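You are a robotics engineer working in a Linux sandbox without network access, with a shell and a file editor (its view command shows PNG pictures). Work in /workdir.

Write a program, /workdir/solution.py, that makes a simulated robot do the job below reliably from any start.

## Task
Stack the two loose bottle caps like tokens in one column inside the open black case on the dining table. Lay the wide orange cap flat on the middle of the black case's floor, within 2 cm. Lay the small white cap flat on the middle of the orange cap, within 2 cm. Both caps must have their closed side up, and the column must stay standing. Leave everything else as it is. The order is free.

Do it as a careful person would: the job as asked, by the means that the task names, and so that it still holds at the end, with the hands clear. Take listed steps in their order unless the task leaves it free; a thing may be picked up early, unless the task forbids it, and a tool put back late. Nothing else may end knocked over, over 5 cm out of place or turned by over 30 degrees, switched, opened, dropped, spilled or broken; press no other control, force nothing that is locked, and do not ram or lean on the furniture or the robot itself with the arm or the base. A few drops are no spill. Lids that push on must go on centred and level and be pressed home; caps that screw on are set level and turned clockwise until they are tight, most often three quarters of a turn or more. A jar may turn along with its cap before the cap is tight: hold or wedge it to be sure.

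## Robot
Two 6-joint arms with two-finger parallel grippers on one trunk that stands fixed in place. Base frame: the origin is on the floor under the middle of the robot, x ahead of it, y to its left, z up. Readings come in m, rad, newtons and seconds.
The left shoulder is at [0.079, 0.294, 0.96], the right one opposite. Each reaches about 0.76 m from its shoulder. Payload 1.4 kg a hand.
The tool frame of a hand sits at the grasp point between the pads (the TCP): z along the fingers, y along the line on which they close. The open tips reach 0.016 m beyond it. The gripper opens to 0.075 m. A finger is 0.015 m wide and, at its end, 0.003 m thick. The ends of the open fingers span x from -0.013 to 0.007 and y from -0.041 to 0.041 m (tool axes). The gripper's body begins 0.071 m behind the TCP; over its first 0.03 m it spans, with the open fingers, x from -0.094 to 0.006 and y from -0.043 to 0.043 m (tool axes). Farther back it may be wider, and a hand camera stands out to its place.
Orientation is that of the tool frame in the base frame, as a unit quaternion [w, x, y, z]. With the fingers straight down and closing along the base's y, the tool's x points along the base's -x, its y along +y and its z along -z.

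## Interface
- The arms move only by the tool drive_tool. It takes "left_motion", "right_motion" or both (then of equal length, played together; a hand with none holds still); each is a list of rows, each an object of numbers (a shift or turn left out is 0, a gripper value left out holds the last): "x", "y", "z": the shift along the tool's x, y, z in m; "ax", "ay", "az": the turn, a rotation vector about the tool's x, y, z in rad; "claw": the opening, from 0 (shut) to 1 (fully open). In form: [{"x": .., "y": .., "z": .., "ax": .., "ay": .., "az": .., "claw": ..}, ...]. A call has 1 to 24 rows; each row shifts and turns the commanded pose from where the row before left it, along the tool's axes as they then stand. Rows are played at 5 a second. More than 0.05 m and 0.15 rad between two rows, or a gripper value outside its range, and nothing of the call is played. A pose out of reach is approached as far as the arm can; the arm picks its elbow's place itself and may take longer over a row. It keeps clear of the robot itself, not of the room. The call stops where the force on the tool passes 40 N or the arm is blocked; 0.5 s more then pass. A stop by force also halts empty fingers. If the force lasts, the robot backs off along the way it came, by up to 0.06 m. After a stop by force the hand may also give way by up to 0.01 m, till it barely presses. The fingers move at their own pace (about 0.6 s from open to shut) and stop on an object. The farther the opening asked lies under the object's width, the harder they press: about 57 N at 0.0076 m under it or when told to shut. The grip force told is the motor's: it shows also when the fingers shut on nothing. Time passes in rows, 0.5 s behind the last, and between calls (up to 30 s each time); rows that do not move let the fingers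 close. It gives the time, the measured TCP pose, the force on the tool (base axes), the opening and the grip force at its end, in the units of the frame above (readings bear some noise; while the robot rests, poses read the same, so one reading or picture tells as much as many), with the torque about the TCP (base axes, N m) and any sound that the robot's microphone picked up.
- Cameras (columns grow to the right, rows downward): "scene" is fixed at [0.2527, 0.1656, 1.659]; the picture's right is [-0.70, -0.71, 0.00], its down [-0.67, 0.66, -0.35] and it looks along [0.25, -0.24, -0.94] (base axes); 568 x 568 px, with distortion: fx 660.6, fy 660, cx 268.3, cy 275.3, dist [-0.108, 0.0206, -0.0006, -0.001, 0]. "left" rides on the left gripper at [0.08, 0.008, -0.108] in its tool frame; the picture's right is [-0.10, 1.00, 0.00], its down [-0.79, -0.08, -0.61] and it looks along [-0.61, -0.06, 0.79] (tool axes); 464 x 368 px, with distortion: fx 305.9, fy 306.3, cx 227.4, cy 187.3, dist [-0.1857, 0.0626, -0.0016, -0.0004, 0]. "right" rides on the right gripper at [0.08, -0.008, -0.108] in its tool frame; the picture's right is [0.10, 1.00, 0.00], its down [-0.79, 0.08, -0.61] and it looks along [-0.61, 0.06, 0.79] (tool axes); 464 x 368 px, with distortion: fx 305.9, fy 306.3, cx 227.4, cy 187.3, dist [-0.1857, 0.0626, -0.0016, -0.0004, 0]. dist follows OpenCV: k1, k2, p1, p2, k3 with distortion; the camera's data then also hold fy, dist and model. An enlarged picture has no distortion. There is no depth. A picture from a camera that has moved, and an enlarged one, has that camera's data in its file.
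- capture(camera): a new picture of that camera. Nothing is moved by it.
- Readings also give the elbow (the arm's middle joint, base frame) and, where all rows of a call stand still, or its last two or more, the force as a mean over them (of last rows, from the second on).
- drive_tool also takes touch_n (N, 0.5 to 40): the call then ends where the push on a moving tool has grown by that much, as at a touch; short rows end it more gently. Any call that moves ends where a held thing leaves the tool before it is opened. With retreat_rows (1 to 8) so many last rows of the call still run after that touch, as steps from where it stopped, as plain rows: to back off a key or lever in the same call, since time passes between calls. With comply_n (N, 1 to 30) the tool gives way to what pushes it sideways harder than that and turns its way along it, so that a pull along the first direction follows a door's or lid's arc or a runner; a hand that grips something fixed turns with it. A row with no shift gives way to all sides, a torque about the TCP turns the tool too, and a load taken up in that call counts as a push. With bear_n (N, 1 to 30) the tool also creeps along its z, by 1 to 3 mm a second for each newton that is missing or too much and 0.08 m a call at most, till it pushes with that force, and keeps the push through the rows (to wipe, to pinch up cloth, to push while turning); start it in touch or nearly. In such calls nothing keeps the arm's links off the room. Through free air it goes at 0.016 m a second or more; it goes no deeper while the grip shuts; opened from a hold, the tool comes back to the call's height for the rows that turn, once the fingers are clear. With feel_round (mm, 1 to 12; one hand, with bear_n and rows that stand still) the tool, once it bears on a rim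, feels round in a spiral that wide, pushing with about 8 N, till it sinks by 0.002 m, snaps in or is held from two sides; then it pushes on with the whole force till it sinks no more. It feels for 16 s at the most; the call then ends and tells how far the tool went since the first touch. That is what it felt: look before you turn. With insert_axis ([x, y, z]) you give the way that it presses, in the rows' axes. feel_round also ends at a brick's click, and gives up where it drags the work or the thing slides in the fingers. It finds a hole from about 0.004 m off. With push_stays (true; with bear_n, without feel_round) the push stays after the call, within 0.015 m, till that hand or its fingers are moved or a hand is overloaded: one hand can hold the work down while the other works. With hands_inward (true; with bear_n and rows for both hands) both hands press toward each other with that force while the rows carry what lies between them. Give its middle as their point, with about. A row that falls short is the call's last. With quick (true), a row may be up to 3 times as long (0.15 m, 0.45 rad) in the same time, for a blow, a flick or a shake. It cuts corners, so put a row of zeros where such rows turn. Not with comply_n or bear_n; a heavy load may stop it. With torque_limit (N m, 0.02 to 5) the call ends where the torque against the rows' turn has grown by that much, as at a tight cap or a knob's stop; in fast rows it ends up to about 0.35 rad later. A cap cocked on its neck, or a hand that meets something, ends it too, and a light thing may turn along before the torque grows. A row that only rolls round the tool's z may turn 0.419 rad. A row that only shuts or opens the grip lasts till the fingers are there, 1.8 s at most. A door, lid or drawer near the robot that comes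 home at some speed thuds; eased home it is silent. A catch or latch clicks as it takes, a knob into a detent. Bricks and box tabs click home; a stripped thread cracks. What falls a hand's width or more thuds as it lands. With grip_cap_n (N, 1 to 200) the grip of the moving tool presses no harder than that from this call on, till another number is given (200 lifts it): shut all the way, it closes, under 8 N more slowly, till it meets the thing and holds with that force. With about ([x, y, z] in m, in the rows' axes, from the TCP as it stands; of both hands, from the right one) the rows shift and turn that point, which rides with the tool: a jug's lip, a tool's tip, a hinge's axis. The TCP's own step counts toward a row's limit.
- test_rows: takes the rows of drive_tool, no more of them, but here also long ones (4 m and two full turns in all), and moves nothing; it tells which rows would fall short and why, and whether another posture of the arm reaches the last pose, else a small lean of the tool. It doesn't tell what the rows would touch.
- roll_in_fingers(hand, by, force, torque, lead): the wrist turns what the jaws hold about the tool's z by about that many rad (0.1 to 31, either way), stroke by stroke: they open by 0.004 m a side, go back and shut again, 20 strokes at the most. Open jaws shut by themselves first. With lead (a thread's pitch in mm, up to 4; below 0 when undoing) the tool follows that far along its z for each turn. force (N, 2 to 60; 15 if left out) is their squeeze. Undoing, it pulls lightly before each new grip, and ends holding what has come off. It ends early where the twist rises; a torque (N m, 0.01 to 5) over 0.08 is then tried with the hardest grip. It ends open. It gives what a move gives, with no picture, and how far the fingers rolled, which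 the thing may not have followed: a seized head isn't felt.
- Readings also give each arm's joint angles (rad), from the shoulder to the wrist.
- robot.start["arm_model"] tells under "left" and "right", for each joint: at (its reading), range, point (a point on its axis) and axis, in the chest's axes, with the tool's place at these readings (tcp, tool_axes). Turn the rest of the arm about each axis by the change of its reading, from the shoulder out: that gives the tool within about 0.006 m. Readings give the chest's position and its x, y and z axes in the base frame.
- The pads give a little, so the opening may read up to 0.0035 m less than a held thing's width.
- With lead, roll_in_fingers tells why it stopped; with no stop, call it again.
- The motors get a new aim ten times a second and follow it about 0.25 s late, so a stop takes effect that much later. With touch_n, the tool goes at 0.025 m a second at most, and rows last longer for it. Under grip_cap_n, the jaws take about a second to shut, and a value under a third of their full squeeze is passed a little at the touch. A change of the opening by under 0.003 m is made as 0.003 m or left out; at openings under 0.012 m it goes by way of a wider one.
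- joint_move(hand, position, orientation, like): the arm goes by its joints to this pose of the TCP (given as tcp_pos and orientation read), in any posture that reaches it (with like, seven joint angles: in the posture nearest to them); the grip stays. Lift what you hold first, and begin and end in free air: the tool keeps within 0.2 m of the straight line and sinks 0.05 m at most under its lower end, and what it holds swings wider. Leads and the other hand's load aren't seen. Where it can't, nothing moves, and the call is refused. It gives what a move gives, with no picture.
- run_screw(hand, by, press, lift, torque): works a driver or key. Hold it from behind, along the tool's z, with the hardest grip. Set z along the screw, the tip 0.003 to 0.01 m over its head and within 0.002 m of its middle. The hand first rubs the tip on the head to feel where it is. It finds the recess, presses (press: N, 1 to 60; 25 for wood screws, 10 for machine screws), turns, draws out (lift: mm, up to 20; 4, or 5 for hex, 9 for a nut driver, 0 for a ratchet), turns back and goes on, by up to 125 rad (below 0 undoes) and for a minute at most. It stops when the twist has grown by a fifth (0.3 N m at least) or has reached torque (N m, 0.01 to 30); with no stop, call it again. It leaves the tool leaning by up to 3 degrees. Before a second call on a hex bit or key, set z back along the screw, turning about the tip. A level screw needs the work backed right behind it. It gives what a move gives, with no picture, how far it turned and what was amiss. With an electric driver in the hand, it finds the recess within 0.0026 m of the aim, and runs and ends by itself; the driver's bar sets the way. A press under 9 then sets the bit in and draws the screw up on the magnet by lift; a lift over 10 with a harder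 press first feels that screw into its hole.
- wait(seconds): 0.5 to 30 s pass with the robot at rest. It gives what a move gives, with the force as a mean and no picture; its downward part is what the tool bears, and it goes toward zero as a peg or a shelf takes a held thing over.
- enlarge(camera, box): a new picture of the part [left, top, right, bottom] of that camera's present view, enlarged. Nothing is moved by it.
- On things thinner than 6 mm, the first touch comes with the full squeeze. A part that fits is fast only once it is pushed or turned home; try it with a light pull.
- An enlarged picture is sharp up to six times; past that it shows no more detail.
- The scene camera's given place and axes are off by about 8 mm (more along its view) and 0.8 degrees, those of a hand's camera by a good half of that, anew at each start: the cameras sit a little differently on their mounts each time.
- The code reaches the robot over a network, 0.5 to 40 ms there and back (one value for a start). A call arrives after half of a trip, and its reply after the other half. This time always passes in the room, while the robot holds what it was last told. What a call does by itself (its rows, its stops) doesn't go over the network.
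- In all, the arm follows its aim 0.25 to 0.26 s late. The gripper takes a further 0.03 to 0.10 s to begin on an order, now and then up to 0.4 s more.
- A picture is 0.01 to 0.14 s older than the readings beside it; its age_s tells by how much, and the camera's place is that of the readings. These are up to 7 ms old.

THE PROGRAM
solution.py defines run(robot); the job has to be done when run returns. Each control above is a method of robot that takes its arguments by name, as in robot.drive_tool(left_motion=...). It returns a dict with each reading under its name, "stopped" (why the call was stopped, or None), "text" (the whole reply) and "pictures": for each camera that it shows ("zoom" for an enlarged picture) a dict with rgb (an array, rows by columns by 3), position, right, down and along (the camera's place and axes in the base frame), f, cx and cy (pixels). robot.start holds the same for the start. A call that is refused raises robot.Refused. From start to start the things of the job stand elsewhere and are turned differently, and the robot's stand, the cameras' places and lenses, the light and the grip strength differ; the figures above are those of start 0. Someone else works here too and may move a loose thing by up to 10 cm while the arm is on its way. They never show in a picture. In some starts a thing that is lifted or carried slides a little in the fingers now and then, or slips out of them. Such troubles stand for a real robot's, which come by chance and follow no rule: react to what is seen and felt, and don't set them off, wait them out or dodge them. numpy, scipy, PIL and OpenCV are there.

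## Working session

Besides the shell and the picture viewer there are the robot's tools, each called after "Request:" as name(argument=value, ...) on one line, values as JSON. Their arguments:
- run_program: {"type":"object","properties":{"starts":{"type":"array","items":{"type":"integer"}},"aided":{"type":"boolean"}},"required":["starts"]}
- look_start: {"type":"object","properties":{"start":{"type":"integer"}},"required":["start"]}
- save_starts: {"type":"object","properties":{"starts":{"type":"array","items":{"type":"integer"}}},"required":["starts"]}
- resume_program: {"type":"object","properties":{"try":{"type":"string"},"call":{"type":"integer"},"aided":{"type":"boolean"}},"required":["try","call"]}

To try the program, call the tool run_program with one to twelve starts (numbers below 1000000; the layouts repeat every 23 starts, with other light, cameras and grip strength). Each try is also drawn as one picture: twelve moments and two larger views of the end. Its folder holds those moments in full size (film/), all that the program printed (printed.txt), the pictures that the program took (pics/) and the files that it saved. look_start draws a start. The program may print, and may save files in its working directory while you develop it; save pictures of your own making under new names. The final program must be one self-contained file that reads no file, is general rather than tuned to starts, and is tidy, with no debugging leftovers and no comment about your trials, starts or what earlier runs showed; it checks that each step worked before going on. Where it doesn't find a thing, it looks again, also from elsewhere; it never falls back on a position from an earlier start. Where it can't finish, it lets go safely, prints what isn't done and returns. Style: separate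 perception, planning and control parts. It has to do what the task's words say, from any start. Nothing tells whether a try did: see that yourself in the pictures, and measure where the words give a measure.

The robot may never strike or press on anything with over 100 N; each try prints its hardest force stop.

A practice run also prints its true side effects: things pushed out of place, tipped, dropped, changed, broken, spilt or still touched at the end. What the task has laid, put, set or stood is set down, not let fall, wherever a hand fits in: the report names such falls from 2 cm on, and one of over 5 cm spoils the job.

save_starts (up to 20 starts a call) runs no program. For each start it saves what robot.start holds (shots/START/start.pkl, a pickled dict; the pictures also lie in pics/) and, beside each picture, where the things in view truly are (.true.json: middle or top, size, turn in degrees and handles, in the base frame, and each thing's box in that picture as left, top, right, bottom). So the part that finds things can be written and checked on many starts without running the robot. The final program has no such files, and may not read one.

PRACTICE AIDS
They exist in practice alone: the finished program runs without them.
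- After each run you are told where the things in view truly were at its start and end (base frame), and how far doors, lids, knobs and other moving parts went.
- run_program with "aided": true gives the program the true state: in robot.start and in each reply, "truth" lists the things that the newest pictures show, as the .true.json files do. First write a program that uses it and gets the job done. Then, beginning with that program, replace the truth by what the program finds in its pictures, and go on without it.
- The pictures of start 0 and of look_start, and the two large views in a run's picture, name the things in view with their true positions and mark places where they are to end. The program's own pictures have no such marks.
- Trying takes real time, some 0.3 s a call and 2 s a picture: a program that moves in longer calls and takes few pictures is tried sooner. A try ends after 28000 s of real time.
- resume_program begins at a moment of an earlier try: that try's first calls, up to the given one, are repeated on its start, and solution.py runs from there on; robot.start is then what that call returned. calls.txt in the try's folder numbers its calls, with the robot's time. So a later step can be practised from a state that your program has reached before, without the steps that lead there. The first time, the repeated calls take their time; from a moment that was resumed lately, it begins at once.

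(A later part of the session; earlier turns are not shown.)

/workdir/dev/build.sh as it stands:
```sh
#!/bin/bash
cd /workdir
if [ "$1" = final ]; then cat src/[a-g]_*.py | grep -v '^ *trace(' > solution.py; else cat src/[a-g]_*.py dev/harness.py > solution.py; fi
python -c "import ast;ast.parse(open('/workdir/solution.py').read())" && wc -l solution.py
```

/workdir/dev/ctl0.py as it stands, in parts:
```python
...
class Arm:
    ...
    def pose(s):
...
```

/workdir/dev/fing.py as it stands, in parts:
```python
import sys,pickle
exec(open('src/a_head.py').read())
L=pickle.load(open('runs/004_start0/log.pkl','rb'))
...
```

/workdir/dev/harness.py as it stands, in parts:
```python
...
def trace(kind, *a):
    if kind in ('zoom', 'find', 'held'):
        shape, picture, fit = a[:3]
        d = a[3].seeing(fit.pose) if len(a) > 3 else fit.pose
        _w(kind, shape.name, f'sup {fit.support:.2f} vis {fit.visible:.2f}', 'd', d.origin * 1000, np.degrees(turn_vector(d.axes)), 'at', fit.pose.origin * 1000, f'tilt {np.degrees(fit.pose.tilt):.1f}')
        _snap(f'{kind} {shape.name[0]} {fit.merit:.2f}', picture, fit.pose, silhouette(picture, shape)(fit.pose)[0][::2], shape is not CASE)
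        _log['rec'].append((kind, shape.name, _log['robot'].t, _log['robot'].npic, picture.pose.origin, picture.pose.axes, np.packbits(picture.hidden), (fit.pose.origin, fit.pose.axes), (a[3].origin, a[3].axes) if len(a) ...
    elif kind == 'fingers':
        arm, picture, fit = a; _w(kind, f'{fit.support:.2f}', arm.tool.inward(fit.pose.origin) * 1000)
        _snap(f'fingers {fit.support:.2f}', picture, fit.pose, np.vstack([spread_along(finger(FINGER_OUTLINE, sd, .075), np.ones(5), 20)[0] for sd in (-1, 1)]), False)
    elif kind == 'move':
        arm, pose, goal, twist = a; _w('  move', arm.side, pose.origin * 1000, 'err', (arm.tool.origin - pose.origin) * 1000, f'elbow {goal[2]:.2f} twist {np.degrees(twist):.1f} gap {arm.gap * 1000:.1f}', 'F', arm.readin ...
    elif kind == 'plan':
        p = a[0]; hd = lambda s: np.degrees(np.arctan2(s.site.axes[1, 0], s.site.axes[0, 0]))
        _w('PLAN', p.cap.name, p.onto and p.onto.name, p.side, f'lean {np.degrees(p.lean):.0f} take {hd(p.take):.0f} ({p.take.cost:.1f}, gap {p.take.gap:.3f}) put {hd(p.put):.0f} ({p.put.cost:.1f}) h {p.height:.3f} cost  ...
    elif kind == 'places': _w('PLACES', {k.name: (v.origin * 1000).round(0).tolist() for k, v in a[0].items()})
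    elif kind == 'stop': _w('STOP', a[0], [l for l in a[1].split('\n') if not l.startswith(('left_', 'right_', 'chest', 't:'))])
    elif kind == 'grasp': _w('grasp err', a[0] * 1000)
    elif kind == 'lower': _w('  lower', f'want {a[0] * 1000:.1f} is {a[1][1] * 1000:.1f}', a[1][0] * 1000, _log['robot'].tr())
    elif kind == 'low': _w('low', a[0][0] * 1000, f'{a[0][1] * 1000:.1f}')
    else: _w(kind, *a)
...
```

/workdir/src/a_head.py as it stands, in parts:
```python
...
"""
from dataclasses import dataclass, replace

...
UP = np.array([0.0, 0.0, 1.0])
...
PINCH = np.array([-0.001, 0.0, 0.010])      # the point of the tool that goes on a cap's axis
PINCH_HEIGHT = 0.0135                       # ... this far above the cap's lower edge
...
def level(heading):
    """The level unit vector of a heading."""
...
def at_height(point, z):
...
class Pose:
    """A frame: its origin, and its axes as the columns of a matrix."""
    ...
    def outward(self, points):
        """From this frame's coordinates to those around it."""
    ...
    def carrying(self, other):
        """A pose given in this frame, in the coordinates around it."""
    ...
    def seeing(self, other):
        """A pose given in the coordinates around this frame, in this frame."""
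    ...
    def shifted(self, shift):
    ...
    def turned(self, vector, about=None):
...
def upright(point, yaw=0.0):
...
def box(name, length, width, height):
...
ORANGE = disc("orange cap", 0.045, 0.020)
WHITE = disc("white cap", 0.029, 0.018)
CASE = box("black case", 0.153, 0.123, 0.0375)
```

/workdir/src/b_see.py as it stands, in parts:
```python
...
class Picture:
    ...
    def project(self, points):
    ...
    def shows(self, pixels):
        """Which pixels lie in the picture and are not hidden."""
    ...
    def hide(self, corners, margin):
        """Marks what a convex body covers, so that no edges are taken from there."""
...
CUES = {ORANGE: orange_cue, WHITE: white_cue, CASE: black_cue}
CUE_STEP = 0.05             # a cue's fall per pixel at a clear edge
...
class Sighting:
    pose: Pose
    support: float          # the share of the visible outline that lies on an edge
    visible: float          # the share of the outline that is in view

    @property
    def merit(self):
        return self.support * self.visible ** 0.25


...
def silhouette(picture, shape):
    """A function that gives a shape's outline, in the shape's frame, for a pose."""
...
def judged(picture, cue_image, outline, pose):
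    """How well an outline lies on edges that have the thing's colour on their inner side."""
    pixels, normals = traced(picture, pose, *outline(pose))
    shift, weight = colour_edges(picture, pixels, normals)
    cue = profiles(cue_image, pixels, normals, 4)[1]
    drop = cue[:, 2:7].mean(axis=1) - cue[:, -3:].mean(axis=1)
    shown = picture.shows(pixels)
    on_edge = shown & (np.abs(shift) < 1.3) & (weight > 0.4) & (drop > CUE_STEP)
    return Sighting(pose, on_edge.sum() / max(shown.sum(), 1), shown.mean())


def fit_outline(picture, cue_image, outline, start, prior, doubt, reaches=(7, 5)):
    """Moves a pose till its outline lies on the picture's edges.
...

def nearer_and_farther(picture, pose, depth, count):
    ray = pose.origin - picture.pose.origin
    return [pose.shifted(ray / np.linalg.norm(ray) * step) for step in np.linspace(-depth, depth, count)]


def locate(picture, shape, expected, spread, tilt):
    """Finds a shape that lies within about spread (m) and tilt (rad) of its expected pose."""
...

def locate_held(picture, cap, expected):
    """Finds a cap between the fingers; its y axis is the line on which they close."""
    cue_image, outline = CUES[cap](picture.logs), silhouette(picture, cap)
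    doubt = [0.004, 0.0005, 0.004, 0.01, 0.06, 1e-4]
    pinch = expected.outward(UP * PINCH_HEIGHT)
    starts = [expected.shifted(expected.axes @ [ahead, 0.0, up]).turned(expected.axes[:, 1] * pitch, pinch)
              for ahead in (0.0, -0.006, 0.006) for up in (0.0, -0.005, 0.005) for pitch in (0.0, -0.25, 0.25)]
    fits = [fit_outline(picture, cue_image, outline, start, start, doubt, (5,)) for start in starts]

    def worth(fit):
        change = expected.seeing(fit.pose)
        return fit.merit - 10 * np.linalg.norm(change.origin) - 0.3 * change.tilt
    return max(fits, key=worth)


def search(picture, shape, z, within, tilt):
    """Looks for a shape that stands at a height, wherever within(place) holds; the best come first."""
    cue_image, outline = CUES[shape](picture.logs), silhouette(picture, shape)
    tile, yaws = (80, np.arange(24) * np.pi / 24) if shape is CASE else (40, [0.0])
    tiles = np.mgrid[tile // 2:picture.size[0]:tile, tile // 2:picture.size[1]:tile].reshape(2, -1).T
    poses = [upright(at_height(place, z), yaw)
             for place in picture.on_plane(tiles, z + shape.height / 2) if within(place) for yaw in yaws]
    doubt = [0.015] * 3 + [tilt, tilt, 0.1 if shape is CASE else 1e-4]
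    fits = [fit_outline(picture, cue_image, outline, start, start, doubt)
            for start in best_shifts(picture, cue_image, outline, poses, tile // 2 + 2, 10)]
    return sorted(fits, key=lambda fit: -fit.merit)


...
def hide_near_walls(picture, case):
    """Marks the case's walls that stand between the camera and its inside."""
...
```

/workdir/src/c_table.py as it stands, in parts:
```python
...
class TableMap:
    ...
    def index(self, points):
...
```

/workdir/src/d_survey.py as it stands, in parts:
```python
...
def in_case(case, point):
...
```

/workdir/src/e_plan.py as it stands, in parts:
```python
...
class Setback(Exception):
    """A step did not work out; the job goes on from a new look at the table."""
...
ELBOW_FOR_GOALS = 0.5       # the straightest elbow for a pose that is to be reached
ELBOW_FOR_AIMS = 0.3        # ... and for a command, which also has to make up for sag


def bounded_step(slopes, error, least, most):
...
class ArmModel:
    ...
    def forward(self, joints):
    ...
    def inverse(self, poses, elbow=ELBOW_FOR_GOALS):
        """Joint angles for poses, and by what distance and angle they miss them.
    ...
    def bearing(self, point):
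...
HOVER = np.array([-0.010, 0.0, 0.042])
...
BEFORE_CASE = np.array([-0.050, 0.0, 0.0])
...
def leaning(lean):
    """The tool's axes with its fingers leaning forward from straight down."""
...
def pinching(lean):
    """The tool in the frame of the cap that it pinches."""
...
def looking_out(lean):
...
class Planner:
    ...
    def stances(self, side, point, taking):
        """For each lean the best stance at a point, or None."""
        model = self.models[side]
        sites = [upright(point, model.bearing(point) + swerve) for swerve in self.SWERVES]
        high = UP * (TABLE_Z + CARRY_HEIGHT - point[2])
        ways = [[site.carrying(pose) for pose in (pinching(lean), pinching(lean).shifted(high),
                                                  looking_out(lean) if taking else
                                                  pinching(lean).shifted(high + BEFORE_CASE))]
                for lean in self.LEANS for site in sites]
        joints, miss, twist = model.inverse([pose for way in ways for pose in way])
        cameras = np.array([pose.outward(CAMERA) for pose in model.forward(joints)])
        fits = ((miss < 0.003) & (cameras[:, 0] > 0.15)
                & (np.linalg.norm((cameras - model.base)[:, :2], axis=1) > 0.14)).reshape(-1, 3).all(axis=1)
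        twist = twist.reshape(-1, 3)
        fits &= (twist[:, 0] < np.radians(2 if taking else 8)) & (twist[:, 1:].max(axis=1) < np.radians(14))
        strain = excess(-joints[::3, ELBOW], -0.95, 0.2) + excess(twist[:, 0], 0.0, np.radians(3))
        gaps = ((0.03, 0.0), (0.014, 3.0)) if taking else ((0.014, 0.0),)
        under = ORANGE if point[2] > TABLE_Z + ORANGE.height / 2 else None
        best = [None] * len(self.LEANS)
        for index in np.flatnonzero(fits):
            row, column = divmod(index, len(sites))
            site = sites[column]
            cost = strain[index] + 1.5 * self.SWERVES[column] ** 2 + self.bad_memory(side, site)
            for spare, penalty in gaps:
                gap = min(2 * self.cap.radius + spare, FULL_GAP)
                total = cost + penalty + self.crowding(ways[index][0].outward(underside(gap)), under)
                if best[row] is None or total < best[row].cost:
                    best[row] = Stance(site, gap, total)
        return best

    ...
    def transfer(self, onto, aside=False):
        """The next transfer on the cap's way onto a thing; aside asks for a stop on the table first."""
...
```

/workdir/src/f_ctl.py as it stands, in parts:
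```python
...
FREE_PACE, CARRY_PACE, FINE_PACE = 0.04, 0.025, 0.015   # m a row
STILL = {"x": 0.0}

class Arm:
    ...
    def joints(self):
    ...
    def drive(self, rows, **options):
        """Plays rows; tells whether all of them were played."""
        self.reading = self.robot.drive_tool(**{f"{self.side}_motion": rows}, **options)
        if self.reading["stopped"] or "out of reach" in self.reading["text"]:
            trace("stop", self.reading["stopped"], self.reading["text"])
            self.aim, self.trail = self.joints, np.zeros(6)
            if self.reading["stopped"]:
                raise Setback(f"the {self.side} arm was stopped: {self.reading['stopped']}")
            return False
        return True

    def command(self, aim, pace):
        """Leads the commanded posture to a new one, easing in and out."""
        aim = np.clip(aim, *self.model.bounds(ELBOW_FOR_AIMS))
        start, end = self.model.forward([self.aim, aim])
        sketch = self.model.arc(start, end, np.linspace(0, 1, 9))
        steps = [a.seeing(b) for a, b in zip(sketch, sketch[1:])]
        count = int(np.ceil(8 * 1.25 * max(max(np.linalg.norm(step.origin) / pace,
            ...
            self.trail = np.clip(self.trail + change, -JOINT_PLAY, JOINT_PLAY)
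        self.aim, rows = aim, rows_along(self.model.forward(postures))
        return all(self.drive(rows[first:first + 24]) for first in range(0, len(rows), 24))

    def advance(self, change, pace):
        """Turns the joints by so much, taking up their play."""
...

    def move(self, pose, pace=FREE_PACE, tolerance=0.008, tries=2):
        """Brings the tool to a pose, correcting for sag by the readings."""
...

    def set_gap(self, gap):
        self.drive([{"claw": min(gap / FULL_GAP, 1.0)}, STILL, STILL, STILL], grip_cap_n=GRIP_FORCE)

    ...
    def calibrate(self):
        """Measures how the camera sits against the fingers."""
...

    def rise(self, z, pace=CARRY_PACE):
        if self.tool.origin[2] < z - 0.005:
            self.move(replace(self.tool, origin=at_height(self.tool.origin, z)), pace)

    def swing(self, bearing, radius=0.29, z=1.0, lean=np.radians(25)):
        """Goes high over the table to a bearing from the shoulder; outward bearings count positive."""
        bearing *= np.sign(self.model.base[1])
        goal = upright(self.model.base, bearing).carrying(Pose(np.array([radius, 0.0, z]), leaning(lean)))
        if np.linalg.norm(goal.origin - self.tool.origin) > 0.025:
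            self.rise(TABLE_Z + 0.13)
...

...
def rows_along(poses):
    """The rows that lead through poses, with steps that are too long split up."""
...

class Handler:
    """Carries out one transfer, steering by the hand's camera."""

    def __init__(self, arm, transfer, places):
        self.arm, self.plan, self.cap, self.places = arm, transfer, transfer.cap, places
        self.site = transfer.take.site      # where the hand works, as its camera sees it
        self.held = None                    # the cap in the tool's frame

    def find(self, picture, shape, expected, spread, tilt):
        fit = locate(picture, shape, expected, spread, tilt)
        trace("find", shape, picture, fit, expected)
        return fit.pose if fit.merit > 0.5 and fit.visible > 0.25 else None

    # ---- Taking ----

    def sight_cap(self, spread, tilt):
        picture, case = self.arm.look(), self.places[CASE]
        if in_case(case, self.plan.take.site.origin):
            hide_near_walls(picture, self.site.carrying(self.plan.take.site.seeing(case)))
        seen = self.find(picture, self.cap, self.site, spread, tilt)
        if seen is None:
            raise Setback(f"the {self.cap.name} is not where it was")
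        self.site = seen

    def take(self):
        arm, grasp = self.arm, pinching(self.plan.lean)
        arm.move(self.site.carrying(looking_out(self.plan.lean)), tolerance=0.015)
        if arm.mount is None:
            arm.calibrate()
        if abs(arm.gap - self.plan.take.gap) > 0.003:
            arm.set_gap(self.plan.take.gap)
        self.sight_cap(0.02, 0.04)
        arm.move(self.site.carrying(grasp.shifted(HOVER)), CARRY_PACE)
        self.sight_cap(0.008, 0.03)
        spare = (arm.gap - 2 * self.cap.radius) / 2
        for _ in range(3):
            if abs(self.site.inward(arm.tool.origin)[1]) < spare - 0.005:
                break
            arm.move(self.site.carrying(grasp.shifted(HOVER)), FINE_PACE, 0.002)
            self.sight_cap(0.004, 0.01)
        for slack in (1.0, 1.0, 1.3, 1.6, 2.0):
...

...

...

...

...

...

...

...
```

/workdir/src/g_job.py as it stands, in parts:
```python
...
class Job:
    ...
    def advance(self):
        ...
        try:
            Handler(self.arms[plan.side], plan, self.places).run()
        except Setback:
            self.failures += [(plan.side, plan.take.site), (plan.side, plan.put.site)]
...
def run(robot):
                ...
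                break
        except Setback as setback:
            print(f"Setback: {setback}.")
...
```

View /tmp/v.png

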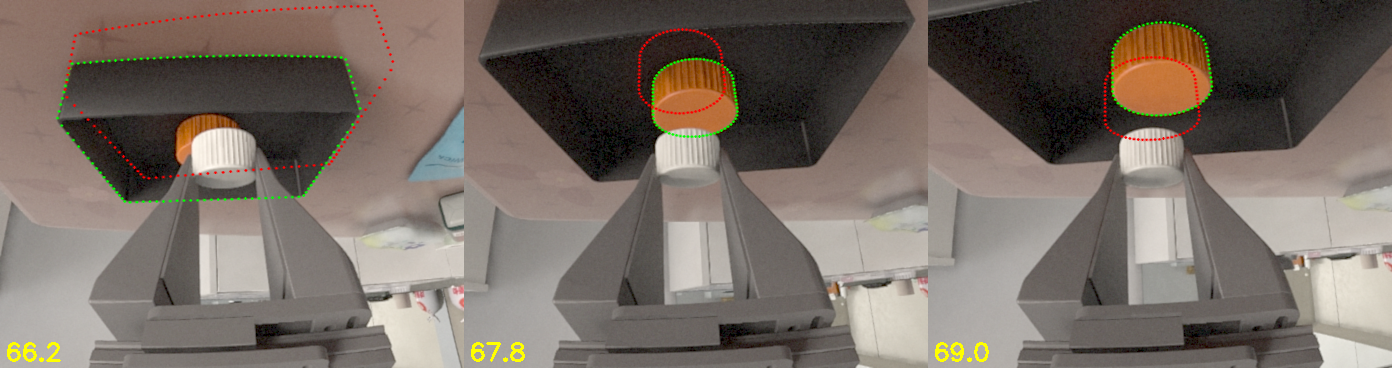

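```bash
cd /workdir && sed -n '55,63p' runs/011_start107/out.txt | cut -c1-150; python - <<'E'
import json,glob,pickle
for run,ts in (('011_start107',(66.2,67.8,69.0)),('011_start104',(70.5,72.0,205.9,254.6,352.0))):
    rec=pickle.load(open(f'/workdir/runs/{run}/rec.pkl','rb'))
    files=sorted([f for f in glob.glob(f"/workdir/runs/{run}/pics/*.json") if not f.split("/")[-1].startswith("000") and 'true' not in f],key=lambda x:int(x.split("/")[-1].split("_")[0]))
    for r in rec:
        if r[0]=='find' and any(abs(r[2]-t)<.11 for t in ts): print(run,round(r[2],1),json.load(open(files[r[3]-1])).get('age_s'))
E
```

```text
[  66.2]   move left [563.1  43.1 841.7] err [ 0.  -1.1  0.1] elbow 1.21 twist 0.0 gap 28.1 F [-7.1, 4.2, -0.3]
[  66.2] held white cap sup 0.98 vis 0.62 d [-0.4  0.   0.2] [ 0.1 -0.   0. ] at [569.7  38.1 820.3] tilt 0.5
[  66.2] find black case sup 0.90 vis 0.87 d [-14.7 -19.9  13.2] [-4.7 -0.9 -5.2] at [617.6   0.8 773.2] tilt 4.8
[  67.8]   move left [612.    0.  854.6] err [-0.7  2.  -3.8] elbow 0.70 twist 0.0 gap 28.1 F [-14.7, 7.8, -1.3]
[  67.8] held white cap sup 0.89 vis 0.62 d [-2.3  0.1  0.3] [ 0.1  4.7 -0. ] at [617.   -1.7 830. ] tilt 1.2
[  67.8] find orange cap sup 1.00 vis 0.81 d [10.7  0.8 11.4] [0.1 0.  0. ] at [633.9  -6.4 790.2] tilt 4.7
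[  69.0]   move left [624.1  -0.9 843.4] err [-0.2 -1.2 -2.9] elbow 0.84 twist 0.0 gap 28.1 F [13.2, -7.1, -0.3]
[  69.0] held white cap sup 0.72 vis 0.64 d [ 1.9 -0.  -0.7] [ 0.1 -1.4 -0. ] at [632.5  -7.7 819.8] tilt 5.4
[  69.0] find orange cap sup 1.00 vis 0.57 d [-6.6 10.1 -9.1] [-0.  -0.1 -0. ] at [629.    4.  780.4] tilt 4.9
011_start107 66.2 0.118
011_start107 67.8 0.128
011_start107 69.0 0.112
011_start104 70.5 0.111
011_start104 72.0 0.112
011_start104 205.9 0.122
011_start104 254.6 0.134
011_start104 352.0 0.125
```

```bash
cd /workdir && python - <<'E'
def sub(path, old, new, count=1):
    s=open(path).read(); assert s.count(old)>=1, (path, old); open(path,'w').write(s.replace(old,new) if count==0 else s.replace(old,new,count))
def between(path, a, b, new):
    s=open(path).read(); i=s.index(a); j=s.index(b,i) if b else len(s); open(path,'w').write(s[:i]+new+s[j:])
sub('src/a_head.py','box("black case", 0.153, 0.123, 0.0375)','box("black case", 0.152, 0.122, 0.0375)')
B='src/b_see.py'
sub(B,'''    support: float          # the share of the visible outline that lies on an edge
    visible: float          # the share of the outline that is in view
''','''    visible: float          # the share of the outline that is in view
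    on_edges: float         # the share of that part that lies on edges
    support: float          # ... on edges with the thing's colour on their inner side
''')
sub(B,'''    """How well an outline lies on edges that have the thing's colour on their inner side."""''','''    """How well an outline agrees with the picture."""''')
sub(B,'''    on_edge = shown & (np.abs(shift) < 1.3) & (weight > 0.4) & (drop > CUE_STEP)
    return Sighting(pose, on_edge.sum() / max(shown.sum(), 1), shown.mean())''','''    on_edge, count = shown & (np.abs(shift) < 1.3) & (weight > 0.35), max(shown.sum(), 1)
    return Sighting(pose, shown.mean(), on_edge.sum() / count, np.sum(on_edge & (drop > CUE_STEP)) / count)''')
between(B,'def locate_held','def search','''def locate_held(picture, cap, expected):
    """Finds a cap that may have slid between the fingers; its y axis is the line on which they close."""
    cue_image, outline = CUES[cap](picture.logs), silhouette(picture, cap)
    fits = [judged(picture, cue_image, outline, expected)]
    if fits[0].on_edges < 0.85:
        doubt = [0.003, 0.0005, 0.003, 0.01, 0.05, 1e-4]
        pinch = expected.outward(UP * PINCH_HEIGHT)
        starts = [expected.shifted(expected.axes @ [ahead, 0.0, up]).turned(expected.axes[:, 1] * pitch, pinch)
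                  for ahead in (0.0, -0.005, 0.005) for up in (0.0, -0.004, 0.004, -0.008)
                  for pitch in (0.0, -0.25, 0.25)]
        fits += [fit for fit in (fit_outline(picture, cue_image, outline, start, start, doubt, (5,))
                                 for start in starts) if fit.on_edges > 0.7]

    def worth(fit):
        change = expected.seeing(fit.pose)
        return fit.on_edges - 25 * np.linalg.norm(change.origin) - 0.6 * change.tilt
    return max(fits, key=worth)


''')
P='src/e_plan.py'
sub(P,'''        fits = ((miss < 0.003) & (cameras[:, 0] > 0.15)
''','''        fits = ((miss < 0.003) & (joints[:, 0] < FARTHEST_INWARD) & (cameras[:, 0] > 0.15)
''')
sub(P,'''ELBOW_FOR_AIMS = 0.3        # ... and for a command, which also has to make up for sag
''','''ELBOW_FOR_AIMS = 0.3        # ... and for a command, which also has to make up for sag
FARTHEST_INWARD = 1.13      # a shoulder that turns farther brings the arm against the trunk
''')
F='src/f_ctl.py'
sub(F,'''        self.aim, rows = aim, rows_along(self.model.forward(postures))
''','''        self.aim, rows = aim, rows_along(self.model.forward(postures)) + [STILL] * min(count, 2)
''')
between(F,'    def move(self','    def set_gap','''    def reaches(self, pose):
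        _, (miss,), (twist,) = self.model.inverse([pose])
        return miss < 0.01 and twist < np.radians(16)

    def move(self, pose, pace=FREE_PACE, tolerance=0.008, tries=2):
        """Brings the tool to a pose, correcting for sag by the readings."""
        if not self.reaches(pose):
            raise Setback(f"the {self.side} arm does not reach far enough")
        (goal,), (miss,), (twist,) = self.model.inverse([pose])
        for _ in range(tries):
            self.advance(goal - self.joints, pace)
            error = np.linalg.norm(self.tool.origin - pose.origin)
            trace("move", self, pose, goal, twist)
            if error < tolerance + miss:
                return
        if error > 0.025:
            raise Setback(f"the {self.side} arm did not get to where it was sent")

''')
between(F,'    def rise(self','    def swing','''    def rise(self, z, pace=CARRY_PACE):
        """Goes up to a height: straight, or drawing in where the arm is stretched."""
        tool = self.tool
        if tool.origin[2] < z - 0.005:
            inward = -level(self.model.bearing(tool.origin))
            goals = [Pose(at_height(tool.origin, z) + inward * back, tool.axes) for back in (0.0, 0.02, 0.05, 0.1)]
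            self.move(next(filter(self.reaches, goals), goals[-1]), pace, 0.015)

''')
between(F,'class Handler','', '''class Handler:
    """Carries out one transfer, steering by the hand's camera."""

    def __init__(self, arm, transfer, places):
        self.arm, self.plan, self.cap, self.places = arm, transfer, transfer.cap, places
        self.planned = transfer.take.site   # where the hand works, as the survey has it
        self.site = self.planned            # ... and as the hand's camera sees it
        self.held = None                    # the cap in the tool's frame

    # ---- Looking ----

    def expected(self, shape):
        return self.site.carrying(self.planned.seeing(self.places[shape]))

    def look(self, walls):
        """A picture with all that hides things marked; notes how a held cap lies in the fingers now."""
        picture, tool = self.arm.look(), self.arm.tool
        if walls:
            hide_near_walls(picture, self.expected(CASE))
        if self.held:
            self.check_hold()
            fit = locate_held(picture, self.cap, tool.carrying(self.held))
            trace("held", self.cap, picture, fit, tool.carrying(self.held))
            self.held = tool.seeing(fit.pose)
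            picture.hide(fit.pose.outward(self.cap.corners), 3)
        return picture

    def sight(self, shape, spread, tilt, needed=True):
        """Corrects the site by a thing that lies there.  Unless that is needed, the thing may be hidden."""
        picture = self.look(walls=shape is not CASE and in_case(self.places[CASE], self.planned.origin))
        expected = self.expected(shape)
        if not needed and share_in_view(picture, shape, expected) < 0.45:
            return
        fit = locate(picture, shape, expected, spread, tilt)
        trace("find", shape, picture, fit, expected)
        if fit.support < (0.7 if shape is CASE else 0.5) or fit.visible < 0.25:
            raise Setback(f"the {shape.name} is not where it was")
        self.site = fit.pose.carrying(self.places[shape].seeing(self.planned))

    # ---- Taking ----

    def take(self):
        arm, cap, grasp = self.arm, self.cap, pinching(self.plan.lean)
        arm.move(self.site.carrying(looking_out(self.plan.lean)), tolerance=0.015)
        if arm.mount is None:
            arm.calibrate()
        if abs(arm.gap - self.plan.take.gap) > 0.003:
            arm.set_gap(self.plan.take.gap)
        self.sight(cap, 0.02, 0.04)
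        arm.move(self.site.carrying(grasp.shifted(HOVER)), CARRY_PACE)
        self.sight(cap, 0.008, 0.03, needed=False)
        spare = arm.gap / 2 - cap.radius
        for _ in range(3):
            if abs(self.site.inward(arm.tool.origin)[1]) < spare - 0.005:
                break
            arm.move(self.site.carrying(grasp.shifted(HOVER)), FINE_PACE, 0.002)
            self.sight(cap, 0.004, 0.01, needed=False)
        for slack in (1.0, 1.0, 1.3, 1.6, 2.0):
            arm.move(self.site.carrying(grasp), FINE_PACE, tries=1)
            self.sight(cap, 0.004, 0.01, needed=False)
            error = self.site.inward(arm.tool.outward(PINCH)) - UP * PINCH_HEIGHT
            trace("grasp", error)
            if np.all(np.abs(error) < slack * np.array([0.003, 0.004, 0.0025])):
                break
        else:
            raise Setback(f"the fingers did not get round the {cap.name}")
        arm.set_gap(0.0)
        self.check_hold()
        seen = arm.tool.seeing(self.site)
        self.held = Pose(seen.origin * [1, 0, 1], leaning(np.arctan2(seen.axes[0, 2], seen.axes[2, 2]) + np.pi).T)

    def check_hold(self):
        if not -0.007 < self.arm.gap - 2 * self.cap.radius < 0.003:
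            raise Setback(f"the {self.cap.name} is not in the fingers")

    # ---- Carrying ----

    def holding_at(self, shift):
        """The tool's pose that holds the cap flat, shifted from the site."""
        return self.site.carrying(upright(shift)).carrying(self.held.seeing(upright(np.zeros(3))))

    def cap_on_site(self):
        """The held cap's middle and its lowest point's height, in the site's frame."""
        cap = self.site.seeing(self.arm.tool.carrying(self.held))
        return cap.origin[:2], cap.outward(self.cap.corners)[:, 2].min()

    def lift(self):
        """The shift from the site up to the height at which the cap is carried."""
        return UP * (self.plan.height - self.planned.origin[2])

    def carry(self):
        arm, plan = self.arm, self.plan
        arm.move(self.holding_at(self.lift()), FINE_PACE, 0.005)
        self.look(walls=False)
        misreading = UP * (self.site.origin - self.planned.origin)[2]
        self.planned, self.site = plan.put.site, plan.put.site.shifted(misreading)
        if plan.onto:
            arm.move(self.holding_at(self.lift() + BEFORE_CASE), CARRY_PACE)
            self.sight(CASE, 0.02, 0.05)
        arm.move(self.holding_at(self.lift()), CARRY_PACE)
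        if plan.onto:
            self.sight(plan.onto, 0.006, 0.02)

    # ---- Putting down ----

    def lower(self, doubt):
        """Sinks in small steps till the cap stands; tells whether it did so at about the site's height.

        doubt is how well that height is known.  A touch shows in the hand's falling behind its command.
        """
        arm, step = self.arm, 0.003
        height = wanted = self.cap_on_site()[1]
        poses = [arm.tool.shifted(-self.site.axes[:, 2] * drop) for drop in np.arange(0.0, height + 0.03, step)]
        postures = arm.model.inverse(poses, ELBOW_FOR_AIMS)[0]
        for change in np.diff(postures, axis=0):
            arm.advance(change, FINE_PACE)
            wanted, height = wanted - step, self.cap_on_site()[1]
            trace("lower", wanted, self.cap_on_site())
            if height < 0.002 - doubt or height - wanted > (0.005 if height < doubt else 0.012):
                break
        ease = round(max(height - wanted - 0.002, 0.0) / step)
        if ease:
            arm.command(arm.aim - ease * change, FINE_PACE)
        return height < doubt + 0.008

    def put(self):
        arm, doubt = self.arm, 0.004 if self.plan.onto else 0.012
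        for slack in (1.0, 1.4, 2.0):
            slant = self.site.inward(arm.tool.outward(self.held.origin))[2] - self.cap_on_site()[1]
            arm.move(self.holding_at([-CREEP, 0.0, 0.008 + doubt + slant]), FINE_PACE, tries=1)
            if self.plan.onto is ORANGE:
                self.sight(ORANGE, 0.004, 0.01, needed=False)
            else:
                self.look(walls=self.plan.onto is CASE)
            trace("low", self.cap_on_site())
            if np.linalg.norm(self.cap_on_site()[0] + [CREEP, 0.0]) < 0.005 * slack:
                break
        if not self.lower(doubt):
            raise Setback(f"the {self.cap.name} met something on its way down")
        self.let_go()

    def let_go(self):
        self.held = None
        self.arm.set_gap(self.arm.gap + 0.014)
        self.arm.rise(self.arm.tool.origin[2] + 0.05, FINE_PACE)

    def put_back(self, site):
        """Returns the held cap to where it was taken or, failing that, sets it down where it is."""
        arm = self.arm
        try:
            arm.rise(self.plan.height + 0.03)
            self.site = site
            arm.move(self.holding_at(UP * (self.plan.height - self.plan.take.site.origin[2])), CARRY_PACE)
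            arm.move(self.holding_at(UP * 0.014), FINE_PACE)
        except Setback:
            self.site = upright(at_height(arm.tool.origin, site.origin[2]))
        try:
            self.lower(0.008)
        finally:
            self.let_go()

    def run(self):
        """Takes, carries and puts down the cap; whatever happens, the hand ends up without it."""
        home = None
        try:
            self.take()
            home = self.site
            self.carry()
            self.put()
        except Setback:
            if self.held and self.arm.gap > self.cap.radius:
                self.put_back(home)
            elif self.arm.gap < self.plan.take.gap - 0.003:
                self.arm.set_gap(self.plan.take.gap)
            raise
''')
sub(F,'''STILL = {"x": 0.0}''','''CREEP = 0.002                                           # a cap slides forward so far as it is set down
STILL = {"x": 0.0}''')
sub(B,'''def nearer_and_farther''','''def share_in_view(picture, shape, pose):
    return picture.shows(picture.project(pose.outward(silhouette(picture, shape)(pose)[0]))).mean()


def nearer_and_farther''')
sub('src/a_head.py','from dataclasses import dataclass, replace','from dataclasses import dataclass')
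G='src/g_job.py'
between(G,'''        try:
            Handler(''','        return False','''        handler = Handler(self.arms[plan.side], plan, self.places)
        try:
            handler.run()
        except Setback:
            self.failures.append((plan.side, handler.planned))
            raise
''')
sub(G,"        except Setback as setback:","        except (Setback, robot.Refused) as setback:")
sub('dev/harness.py',"f'sup {fit.support:.2f} vis","f'sup {fit.on_edges if kind == \"held\" else fit.support:.2f} vis")
E
grep -n "Sighting(" src/*.py; dev/build.sh
```

```text
src/b_see.py:173:    return Sighting(pose, shown.mean(), on_edge.sum() / count, np.sum(on_edge & (drop > CUE_STEP)) / count)
1350 solution.py
```

```bash
cd /workdir && python - <<'E'
s=open('src/f_ctl.py').read()
old=s[s.index("        misreading = UP * (self.site.origin"):s.index("        arm.move(self.holding_at(self.lift()), CARRY_PACE)")]
new='''        misreading = (self.site.origin - self.planned.origin)[2]
        self.planned = plan.put.site
        self.site = self.planned.shifted(UP * (max(misreading, -0.005) if plan.onto else misreading))
        if plan.onto:
            arm.move(self.holding_at(self.lift() + BEFORE_CASE), CARRY_PACE)
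            self.sight(CASE, 0.02, 0.05)
'''
open('src/f_ctl.py','w').write(s.replace(old,new))
E
dev/build.sh
```

```text
1351 solution.py
```

Request:
run_program(starts=[104,113,114,115,116,117,118,119,120,121,122,123])

```text
start 104: the program ran to its end; ended at 147 s after 113 calls; force stops 0; side effects: none; picture: runs/012_start104/film.png
truly, at the start (base frame, m): detergent bottle cap middle [0.347, 0.219, 0.77], turned -45.0 degrees; black case top [0.612, 0.11, 0.764], turned 153.0 degrees; lotion bottle cap middle [0.418, 0.289, 0.769], turned -45.0 degrees; aa battery middle [0.298, 0.31, 0.767], turned -45.0 degrees; plastic carrier bag middle [0.595, 0.458, 0.806]; storage case middle [0.612, 0.11, 0.779], turned 153.0 degrees
truly, at the end (base frame, m): detergent bottle cap middle [0.606, 0.119, 0.774], turned 26.0 degrees; black case top [0.612, 0.11, 0.764], turned 153.0 degrees; lotion bottle cap middle [0.598, 0.125, 0.793], turned -96.0 degrees; aa battery middle [0.298, 0.31, 0.767], turned -45.0 degrees; plastic carrier bag middle [0.595, 0.458, 0.806]
The left hand moves the orange cap to the black case.
Setback: the left arm did not get to where it was sent.
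The left hand moves the orange cap to the black case.
The left hand moves the white cap to the orange cap.
The orange cap lies 11 mm from the middle of the black case.
The white cap lies 11 mm from the middle of the orange cap.

start 113: the program ran to its end; ended at 153 s after 111 calls; force stops 0; side effects: none; picture: runs/012_start113/film.png
truly, at the start (base frame, m): detergent bottle cap middle [0.351, 0.144, 0.77], turned -45.0 degrees; black case top [0.557, -0.1, 0.764], turned 42.0 degrees; lotion bottle cap middle [0.422, 0.214, 0.769], turned -45.0 degrees; aa battery middle [0.302, 0.235, 0.767], turned -45.0 degrees; storage case middle [0.557, -0.1, 0.779], turned 42.0 degrees; plastic carrier bag middle [0.524, 0.457, 0.806]; overshoe pouch middle [0.731, 0.272, 0.769], turned -105.0 degrees
truly, at the end (base frame, m): detergent bottle cap middle [0.56, -0.1, 0.774], turned -93.0 degrees; black case top [0.557, -0.1, 0.764], turned 42.0 degrees; lotion bottle cap middle [0.557, -0.097, 0.793], turned -65.0 degrees; plastic carrier bag middle [0.524, 0.457, 0.806]; aa battery middle [0.302, 0.235, 0.767], turned -45.0 degrees
The right hand moves the orange cap to the black case.
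The left hand moves the white cap to the orange cap.
The left hand moves the white cap to the orange cap.
The orange cap lies 3 mm from the middle of the black case.
The white cap lies 5 mm from the middle of the orange cap.

start 114: the program ran to its end; ended at 113 s after 82 calls; force stops 0; side effects: none; picture: runs/012_start114/film.png
truly, at the start (base frame, m): detergent bottle cap middle [0.305, 0.19, 0.77], turned -45.0 degrees; black case top [0.53, -0.001, 0.764], turned 103.0 degrees; lotion bottle cap middle [0.376, 0.26, 0.769], turned -45.0 degrees; aa battery middle [0.256, 0.281, 0.767], turned -45.0 degrees; plastic carrier bag middle [0.524, 0.457, 0.806]; storage case middle [0.53, -0.001, 0.779], turned 103.0 degrees; overshoe pouch middle [0.731, 0.272, 0.769], turned -105.0 degrees
truly, at the end (base frame, m): detergent bottle cap middle [0.533, -0.001, 0.774], turned -80.0 degrees; black case top [0.53, -0.001, 0.764], turned 103.0 degrees; lotion bottle cap middle [0.533, -0.002, 0.793], turned -72.0 degrees; plastic carrier bag middle [0.524, 0.457, 0.805]; aa battery middle [0.256, 0.281, 0.767], turned -45.0 degrees
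The right hand moves the orange cap to the black case.
The left hand moves the white cap to the orange cap.
The orange cap lies 1 mm from the middle of the black case.
The white cap lies 1 mm from the middle of the orange cap.

start 115: the program ran to its end; ended at 105 s after 75 calls; force stops 0; side effects: none; picture: runs/012_start115/film.png
truly, at the start (base frame, m): detergent bottle cap middle [0.439, 0.043, 0.77], turned -45.0 degrees; black case top [0.639, -0.076, 0.764], turned -163.0 degrees; lotion bottle cap middle [0.51, 0.114, 0.769], turned -45.0 degrees; aa battery middle [0.39, 0.135, 0.767], turned -45.0 degrees; plastic carrier bag middle [0.524, 0.387, 0.806]; storage case middle [0.639, -0.076, 0.779], turned -163.0 degrees; overshoe pouch middle [0.731, 0.201, 0.769], turned -105.0 degrees
truly, at the end (base frame, m): detergent bottle cap middle [0.642, -0.074, 0.774], turned -69.0 degrees; black case top [0.639, -0.076, 0.764], turned -163.0 degrees; lotion bottle cap middle [0.638, -0.075, 0.793], turned -69.0 degrees; plastic carrier bag middle [0.524, 0.387, 0.806]; aa battery middle [0.39, 0.135, 0.767], turned -45.0 degrees
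The right hand moves the orange cap to the black case.
The right hand moves the white cap to the orange cap.
The orange cap lies 3 mm from the middle of the black case.
The white cap lies 4 mm from the middle of the orange cap.

start 116: the program ran to its end; ended at 453 s after 308 calls; force stops 0; side effects: none; picture: runs/012_start116/film.png
truly, at the start (base frame, m): detergent bottle cap middle [0.361, 0.063, 0.77], turned -45.0 degrees; black case top [0.654, -0.052, 0.764], turned -146.0 degrees; lotion bottle cap middle [0.432, 0.134, 0.769], turned -45.0 degrees; aa battery middle [0.312, 0.155, 0.767], turned -45.0 degrees; overshoe pouch middle [0.554, 0.378, 0.769], turned -105.0 degrees; storage case middle [0.654, -0.052, 0.779], turned -146.0 degrees; plastic carrier bag middle [0.348, 0.563, 0.806]
truly, at the end (base frame, m): detergent bottle cap middle [0.669, -0.055, 0.774], turned -54.0 degrees; black case top [0.662, -0.051, 0.764], turned -145.0 degrees; lotion bottle cap middle [0.664, -0.05, 0.793], turned -37.0 degrees; plastic carrier bag middle [0.348, 0.563, 0.806]; kitchen scale tare button middle [0.395, -0.742, 0.869], slid to -0.0 (shut 0.0, open 0.002); overshoe pouch middle [0.554, 0.378, 0.769], turned -105.0 degrees; kitchen scale middle [0.495, -0.764, 0.859], turned -135.0 degrees; striped dish sponge middle [0.595, 0.577, 0.779]; shower cap sachet middle [0.59, 0.601, 0.77], turned -71.0 degrees; aa battery middle [0.312, 0.155, 0.767], turned -45.0 degrees; dust mask sachet middle [0.618, 0.522, 0.763], turned -63.0 degrees; spray bottle trigger middle [0.304, -0.917, 1.075], turned to -0.0 degrees (shut 0.0, open 20.0)
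truly, parts that move: kitchen scale tare button slides from 0 (shut) to 2 (open) mm: -0 at the start, -0 to -0 on the way, -0 at the end; spray bottle trigger turns from 0 (shut) to 20 (open) degrees: -0 at the start, -0 to -0 on the way, -0 at the end
The right hand moves the orange cap to the black case.
Setback: the right arm did not get to where it was sent.
The right hand moves the orange cap to the black case.
Setback: the right arm did not get to where it was sent.
The right hand moves the orange cap to the black case.
Setback: the right arm did not get to where it was sent.
The right hand moves the orange cap to the black case.
The right hand moves the orange cap to the black case.
Setback: the right arm did not get to where it was sent.
The left hand moves the orange cap to the black case.
The right hand moves the white cap to the orange cap.
Setback: the right arm did not get to where it was sent.
The right hand moves the white cap to the orange cap.
Setback: the right arm did not get to where it was sent.
The left hand moves the white cap to the orange cap.
The orange cap lies 6 mm from the middle of the black case.
The white cap lies 6 mm from the middle of the orange cap.

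start 117: the program ran to its end; ended at 106 s after 80 calls; force stops 0; side effects: none; picture: runs/012_start117/film.png
truly, at the start (base frame, m): detergent bottle cap middle [0.448, 0.047, 0.77], turned -45.0 degrees; black case top [0.646, -0.092, 0.764], turned -113.0 degrees; lotion bottle cap middle [0.518, 0.118, 0.769], turned -45.0 degrees; aa battery middle [0.398, 0.139, 0.767], turned -45.0 degrees; storage case middle [0.646, -0.092, 0.779], turned -113.0 degrees; plastic carrier bag middle [0.524, 0.457, 0.806]
truly, at the end (base frame, m): detergent bottle cap middle [0.648, -0.091, 0.774], turned -67.0 degrees; black case top [0.646, -0.092, 0.764], turned -113.0 degrees; lotion bottle cap middle [0.645, -0.092, 0.793], turned -66.0 degrees; plastic carrier bag middle [0.524, 0.457, 0.806]; aa battery middle [0.398, 0.139, 0.767], turned -45.0 degrees
The right hand moves the orange cap to the black case.
The right hand moves the white cap to the orange cap.
The orange cap lies 0 mm from the middle of the black case.
The white cap lies 3 mm from the middle of the orange cap.

start 118: the program ran to its end; ended at 100 s after 71 calls; force stops 0; side effects: none; picture: runs/012_start118/film.png
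truly, at the start (base frame, m): detergent bottle cap middle [0.375, 0.05, 0.77], turned -45.0 degrees; black case top [0.573, -0.061, 0.764], turned 157.0 degrees; lotion bottle cap middle [0.445, 0.12, 0.769], turned -45.0 degrees; aa battery middle [0.325, 0.141, 0.767], turned -45.0 degrees; plastic carrier bag middle [0.524, 0.387, 0.806]; storage case middle [0.573, -0.061, 0.779], turned 157.0 degrees; overshoe pouch middle [0.73, 0.202, 0.769], turned -105.0 degrees
truly, at the end (base frame, m): detergent bottle cap middle [0.567, -0.063, 0.774], turned -68.0 degrees; black case top [0.573, -0.061, 0.764], turned 157.0 degrees; lotion bottle cap middle [0.562, -0.066, 0.793], turned -67.0 degrees; plastic carrier bag middle [0.524, 0.387, 0.806]; aa battery middle [0.325, 0.141, 0.767], turned -45.0 degrees
The right hand moves the orange cap to the black case.
The right hand moves the white cap to the orange cap.
The orange cap lies 6 mm from the middle of the black case.
The white cap lies 6 mm from the middle of the orange cap.

start 119: the program ran to its end; ended at 107 s after 78 calls; force stops 0; side effects: none; picture: runs/012_start119/film.png
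truly, at the start (base frame, m): detergent bottle cap middle [0.291, 0.133, 0.77], turned -45.0 degrees; black case top [0.52, -0.073, 0.764], turned 132.0 degrees; lotion bottle cap middle [0.362, 0.204, 0.769], turned -45.0 degrees; aa battery middle [0.242, 0.225, 0.767], turned -45.0 degrees; plastic carrier bag middle [0.524, 0.387, 0.806]; storage case middle [0.52, -0.073, 0.779], turned 132.0 degrees
truly, at the end (base frame, m): detergent bottle cap middle [0.519, -0.069, 0.774], turned -81.0 degrees; black case top [0.52, -0.073, 0.764], turned 132.0 degrees; lotion bottle cap middle [0.518, -0.07, 0.793], turned -65.0 degrees; plastic carrier bag middle [0.524, 0.387, 0.805]; aa battery middle [0.242, 0.225, 0.767], turned -45.0 degrees
The right hand moves the orange cap to the black case.
The left hand moves the white cap to the orange cap.
The orange cap lies 3 mm from the middle of the black case.
The white cap lies 2 mm from the middle of the orange cap.

start 120: the program ran to its end; ended at 315 s after 211 calls; force stops 0; side effects: none; picture: runs/012_start120/film.png
truly, at the start (base frame, m): detergent bottle cap middle [0.565, 0.001, 0.77], turned -45.0 degrees; black case top [0.663, -0.138, 0.764], turned -5.0 degrees; lotion bottle cap middle [0.636, 0.071, 0.769], turned -45.0 degrees; aa battery middle [0.516, 0.092, 0.767], turned -45.0 degrees; storage case middle [0.663, -0.138, 0.779], turned -5.0 degrees
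truly, at the end (base frame, m): detergent bottle cap middle [0.665, -0.139, 0.774], turned -78.0 degrees; black case top [0.663, -0.138, 0.764], turned -5.0 degrees; lotion bottle cap middle [0.665, -0.138, 0.793], turned -74.0 degrees; plastic carrier bag middle [0.595, 0.457, 0.806]
The right hand moves the orange cap to the black case.
The right hand moves the white cap to the orange cap.
Setback: the white cap is not where it was.
The right hand moves the white cap to the orange cap.
Setback: the white cap is not where it was.
The right hand moves the white cap to the orange cap.
Setback: the white cap is not where it was.
The right hand moves the white cap to the orange cap.
Setback: the white cap is not where it was.
The right hand moves the white cap to the orange cap.
Setback: the white cap is not where it was.
The right hand moves the white cap to the orange cap.
Setback: the white cap is not where it was.
The left hand moves the white cap to the bare table.
The right hand moves the white cap to the orange cap.
The orange cap lies 3 mm from the middle of the black case.
The white cap lies 1 mm from the middle of the orange cap.

start 121: the program ran to its end; ended at 101 s after 73 calls; force stops 0; side effects: none; picture: runs/012_start121/film.png
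truly, at the start (base frame, m): detergent bottle cap middle [0.439, 0.043, 0.77], turned -45.0 degrees; black case top [0.544, -0.131, 0.764], turned 67.0 degrees; lotion bottle cap middle [0.51, 0.114, 0.769], turned -45.0 degrees; aa battery middle [0.39, 0.135, 0.767], turned -45.0 degrees; storage case middle [0.544, -0.131, 0.779], turned 67.0 degrees; plastic carrier bag middle [0.524, 0.387, 0.806]; overshoe pouch middle [0.73, 0.202, 0.769], turned -105.0 degrees
truly, at the end (base frame, m): detergent bottle cap middle [0.543, -0.133, 0.774], turned -76.0 degrees; black case top [0.544, -0.131, 0.764], turned 67.0 degrees; lotion bottle cap middle [0.536, -0.135, 0.793], turned -62.0 degrees; plastic carrier bag middle [0.524, 0.387, 0.806]; aa battery middle [0.39, 0.135, 0.767], turned -45.0 degrees
The right hand moves the orange cap to the black case.
The right hand moves the white cap to the orange cap.
The orange cap lies 3 mm from the middle of the black case.
The white cap lies 7 mm from the middle of the orange cap.

start 122: the program ran to its end; ended at 100 s after 69 calls; force stops 0; side effects: none; picture: runs/012_start122/film.png
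truly, at the start (base frame, m): detergent bottle cap middle [0.46, -0.035, 0.77], turned -45.0 degrees; black case top [0.662, -0.208, 0.764], turned -93.0 degrees; lotion bottle cap middle [0.53, 0.035, 0.769], turned -45.0 degrees; aa battery middle [0.41, 0.056, 0.767], turned -45.0 degrees
truly, at the end (base frame, m): detergent bottle cap middle [0.66, -0.21, 0.774], turned -69.0 degrees; black case top [0.662, -0.208, 0.764], turned -93.0 degrees; lotion bottle cap middle [0.654, -0.212, 0.793], turned -70.0 degrees; plastic carrier bag middle [0.524, 0.387, 0.806]
The right hand moves the orange cap to the black case.
The right hand moves the white cap to the orange cap.
The orange cap lies 5 mm from the middle of the black case.
The white cap lies 6 mm from the middle of the orange cap.

start 123: the program ran to its end; ended at 346 s after 246 calls; force stops 0; side effects: none; picture: runs/012_start123/film.png
truly, at the start (base frame, m): detergent bottle cap middle [0.453, -0.014, 0.77], turned -45.0 degrees; black case top [0.681, -0.077, 0.764], turned -93.0 degrees; lotion bottle cap middle [0.523, 0.057, 0.769], turned -45.0 degrees; aa battery middle [0.403, 0.078, 0.767], turned -45.0 degrees; storage case middle [0.681, -0.077, 0.779], turned -93.0 degrees; plastic carrier bag middle [0.595, 0.387, 0.806]
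truly, at the end (base frame, m): detergent bottle cap middle [0.688, -0.073, 0.774], turned -73.0 degrees; black case top [0.678, -0.076, 0.764], turned -93.0 degrees; lotion bottle cap middle [0.686, -0.075, 0.793], turned -74.0 degrees; plastic carrier bag middle [0.595, 0.387, 0.806]
The right hand moves the orange cap to the black case.
Setback: the right arm did not get to where it was sent.
The right hand moves the orange cap to the black case.
Setback: the black case is not where it was.
The right hand moves the orange cap to the black case.
Setback: the black case is not where it was.
The right hand moves the orange cap to the black case.
Setback: the black case is not where it was.
The right hand moves the orange cap to the black case.
Setback: the black case is not where it was.
The right hand moves the orange cap to the black case.
Setback: the right arm did not get to where it was sent.
The right hand moves the white cap to the orange cap.
The orange cap lies 10 mm from the middle of the black case.
The white cap lies 3 mm from the middle of the orange cap.
```

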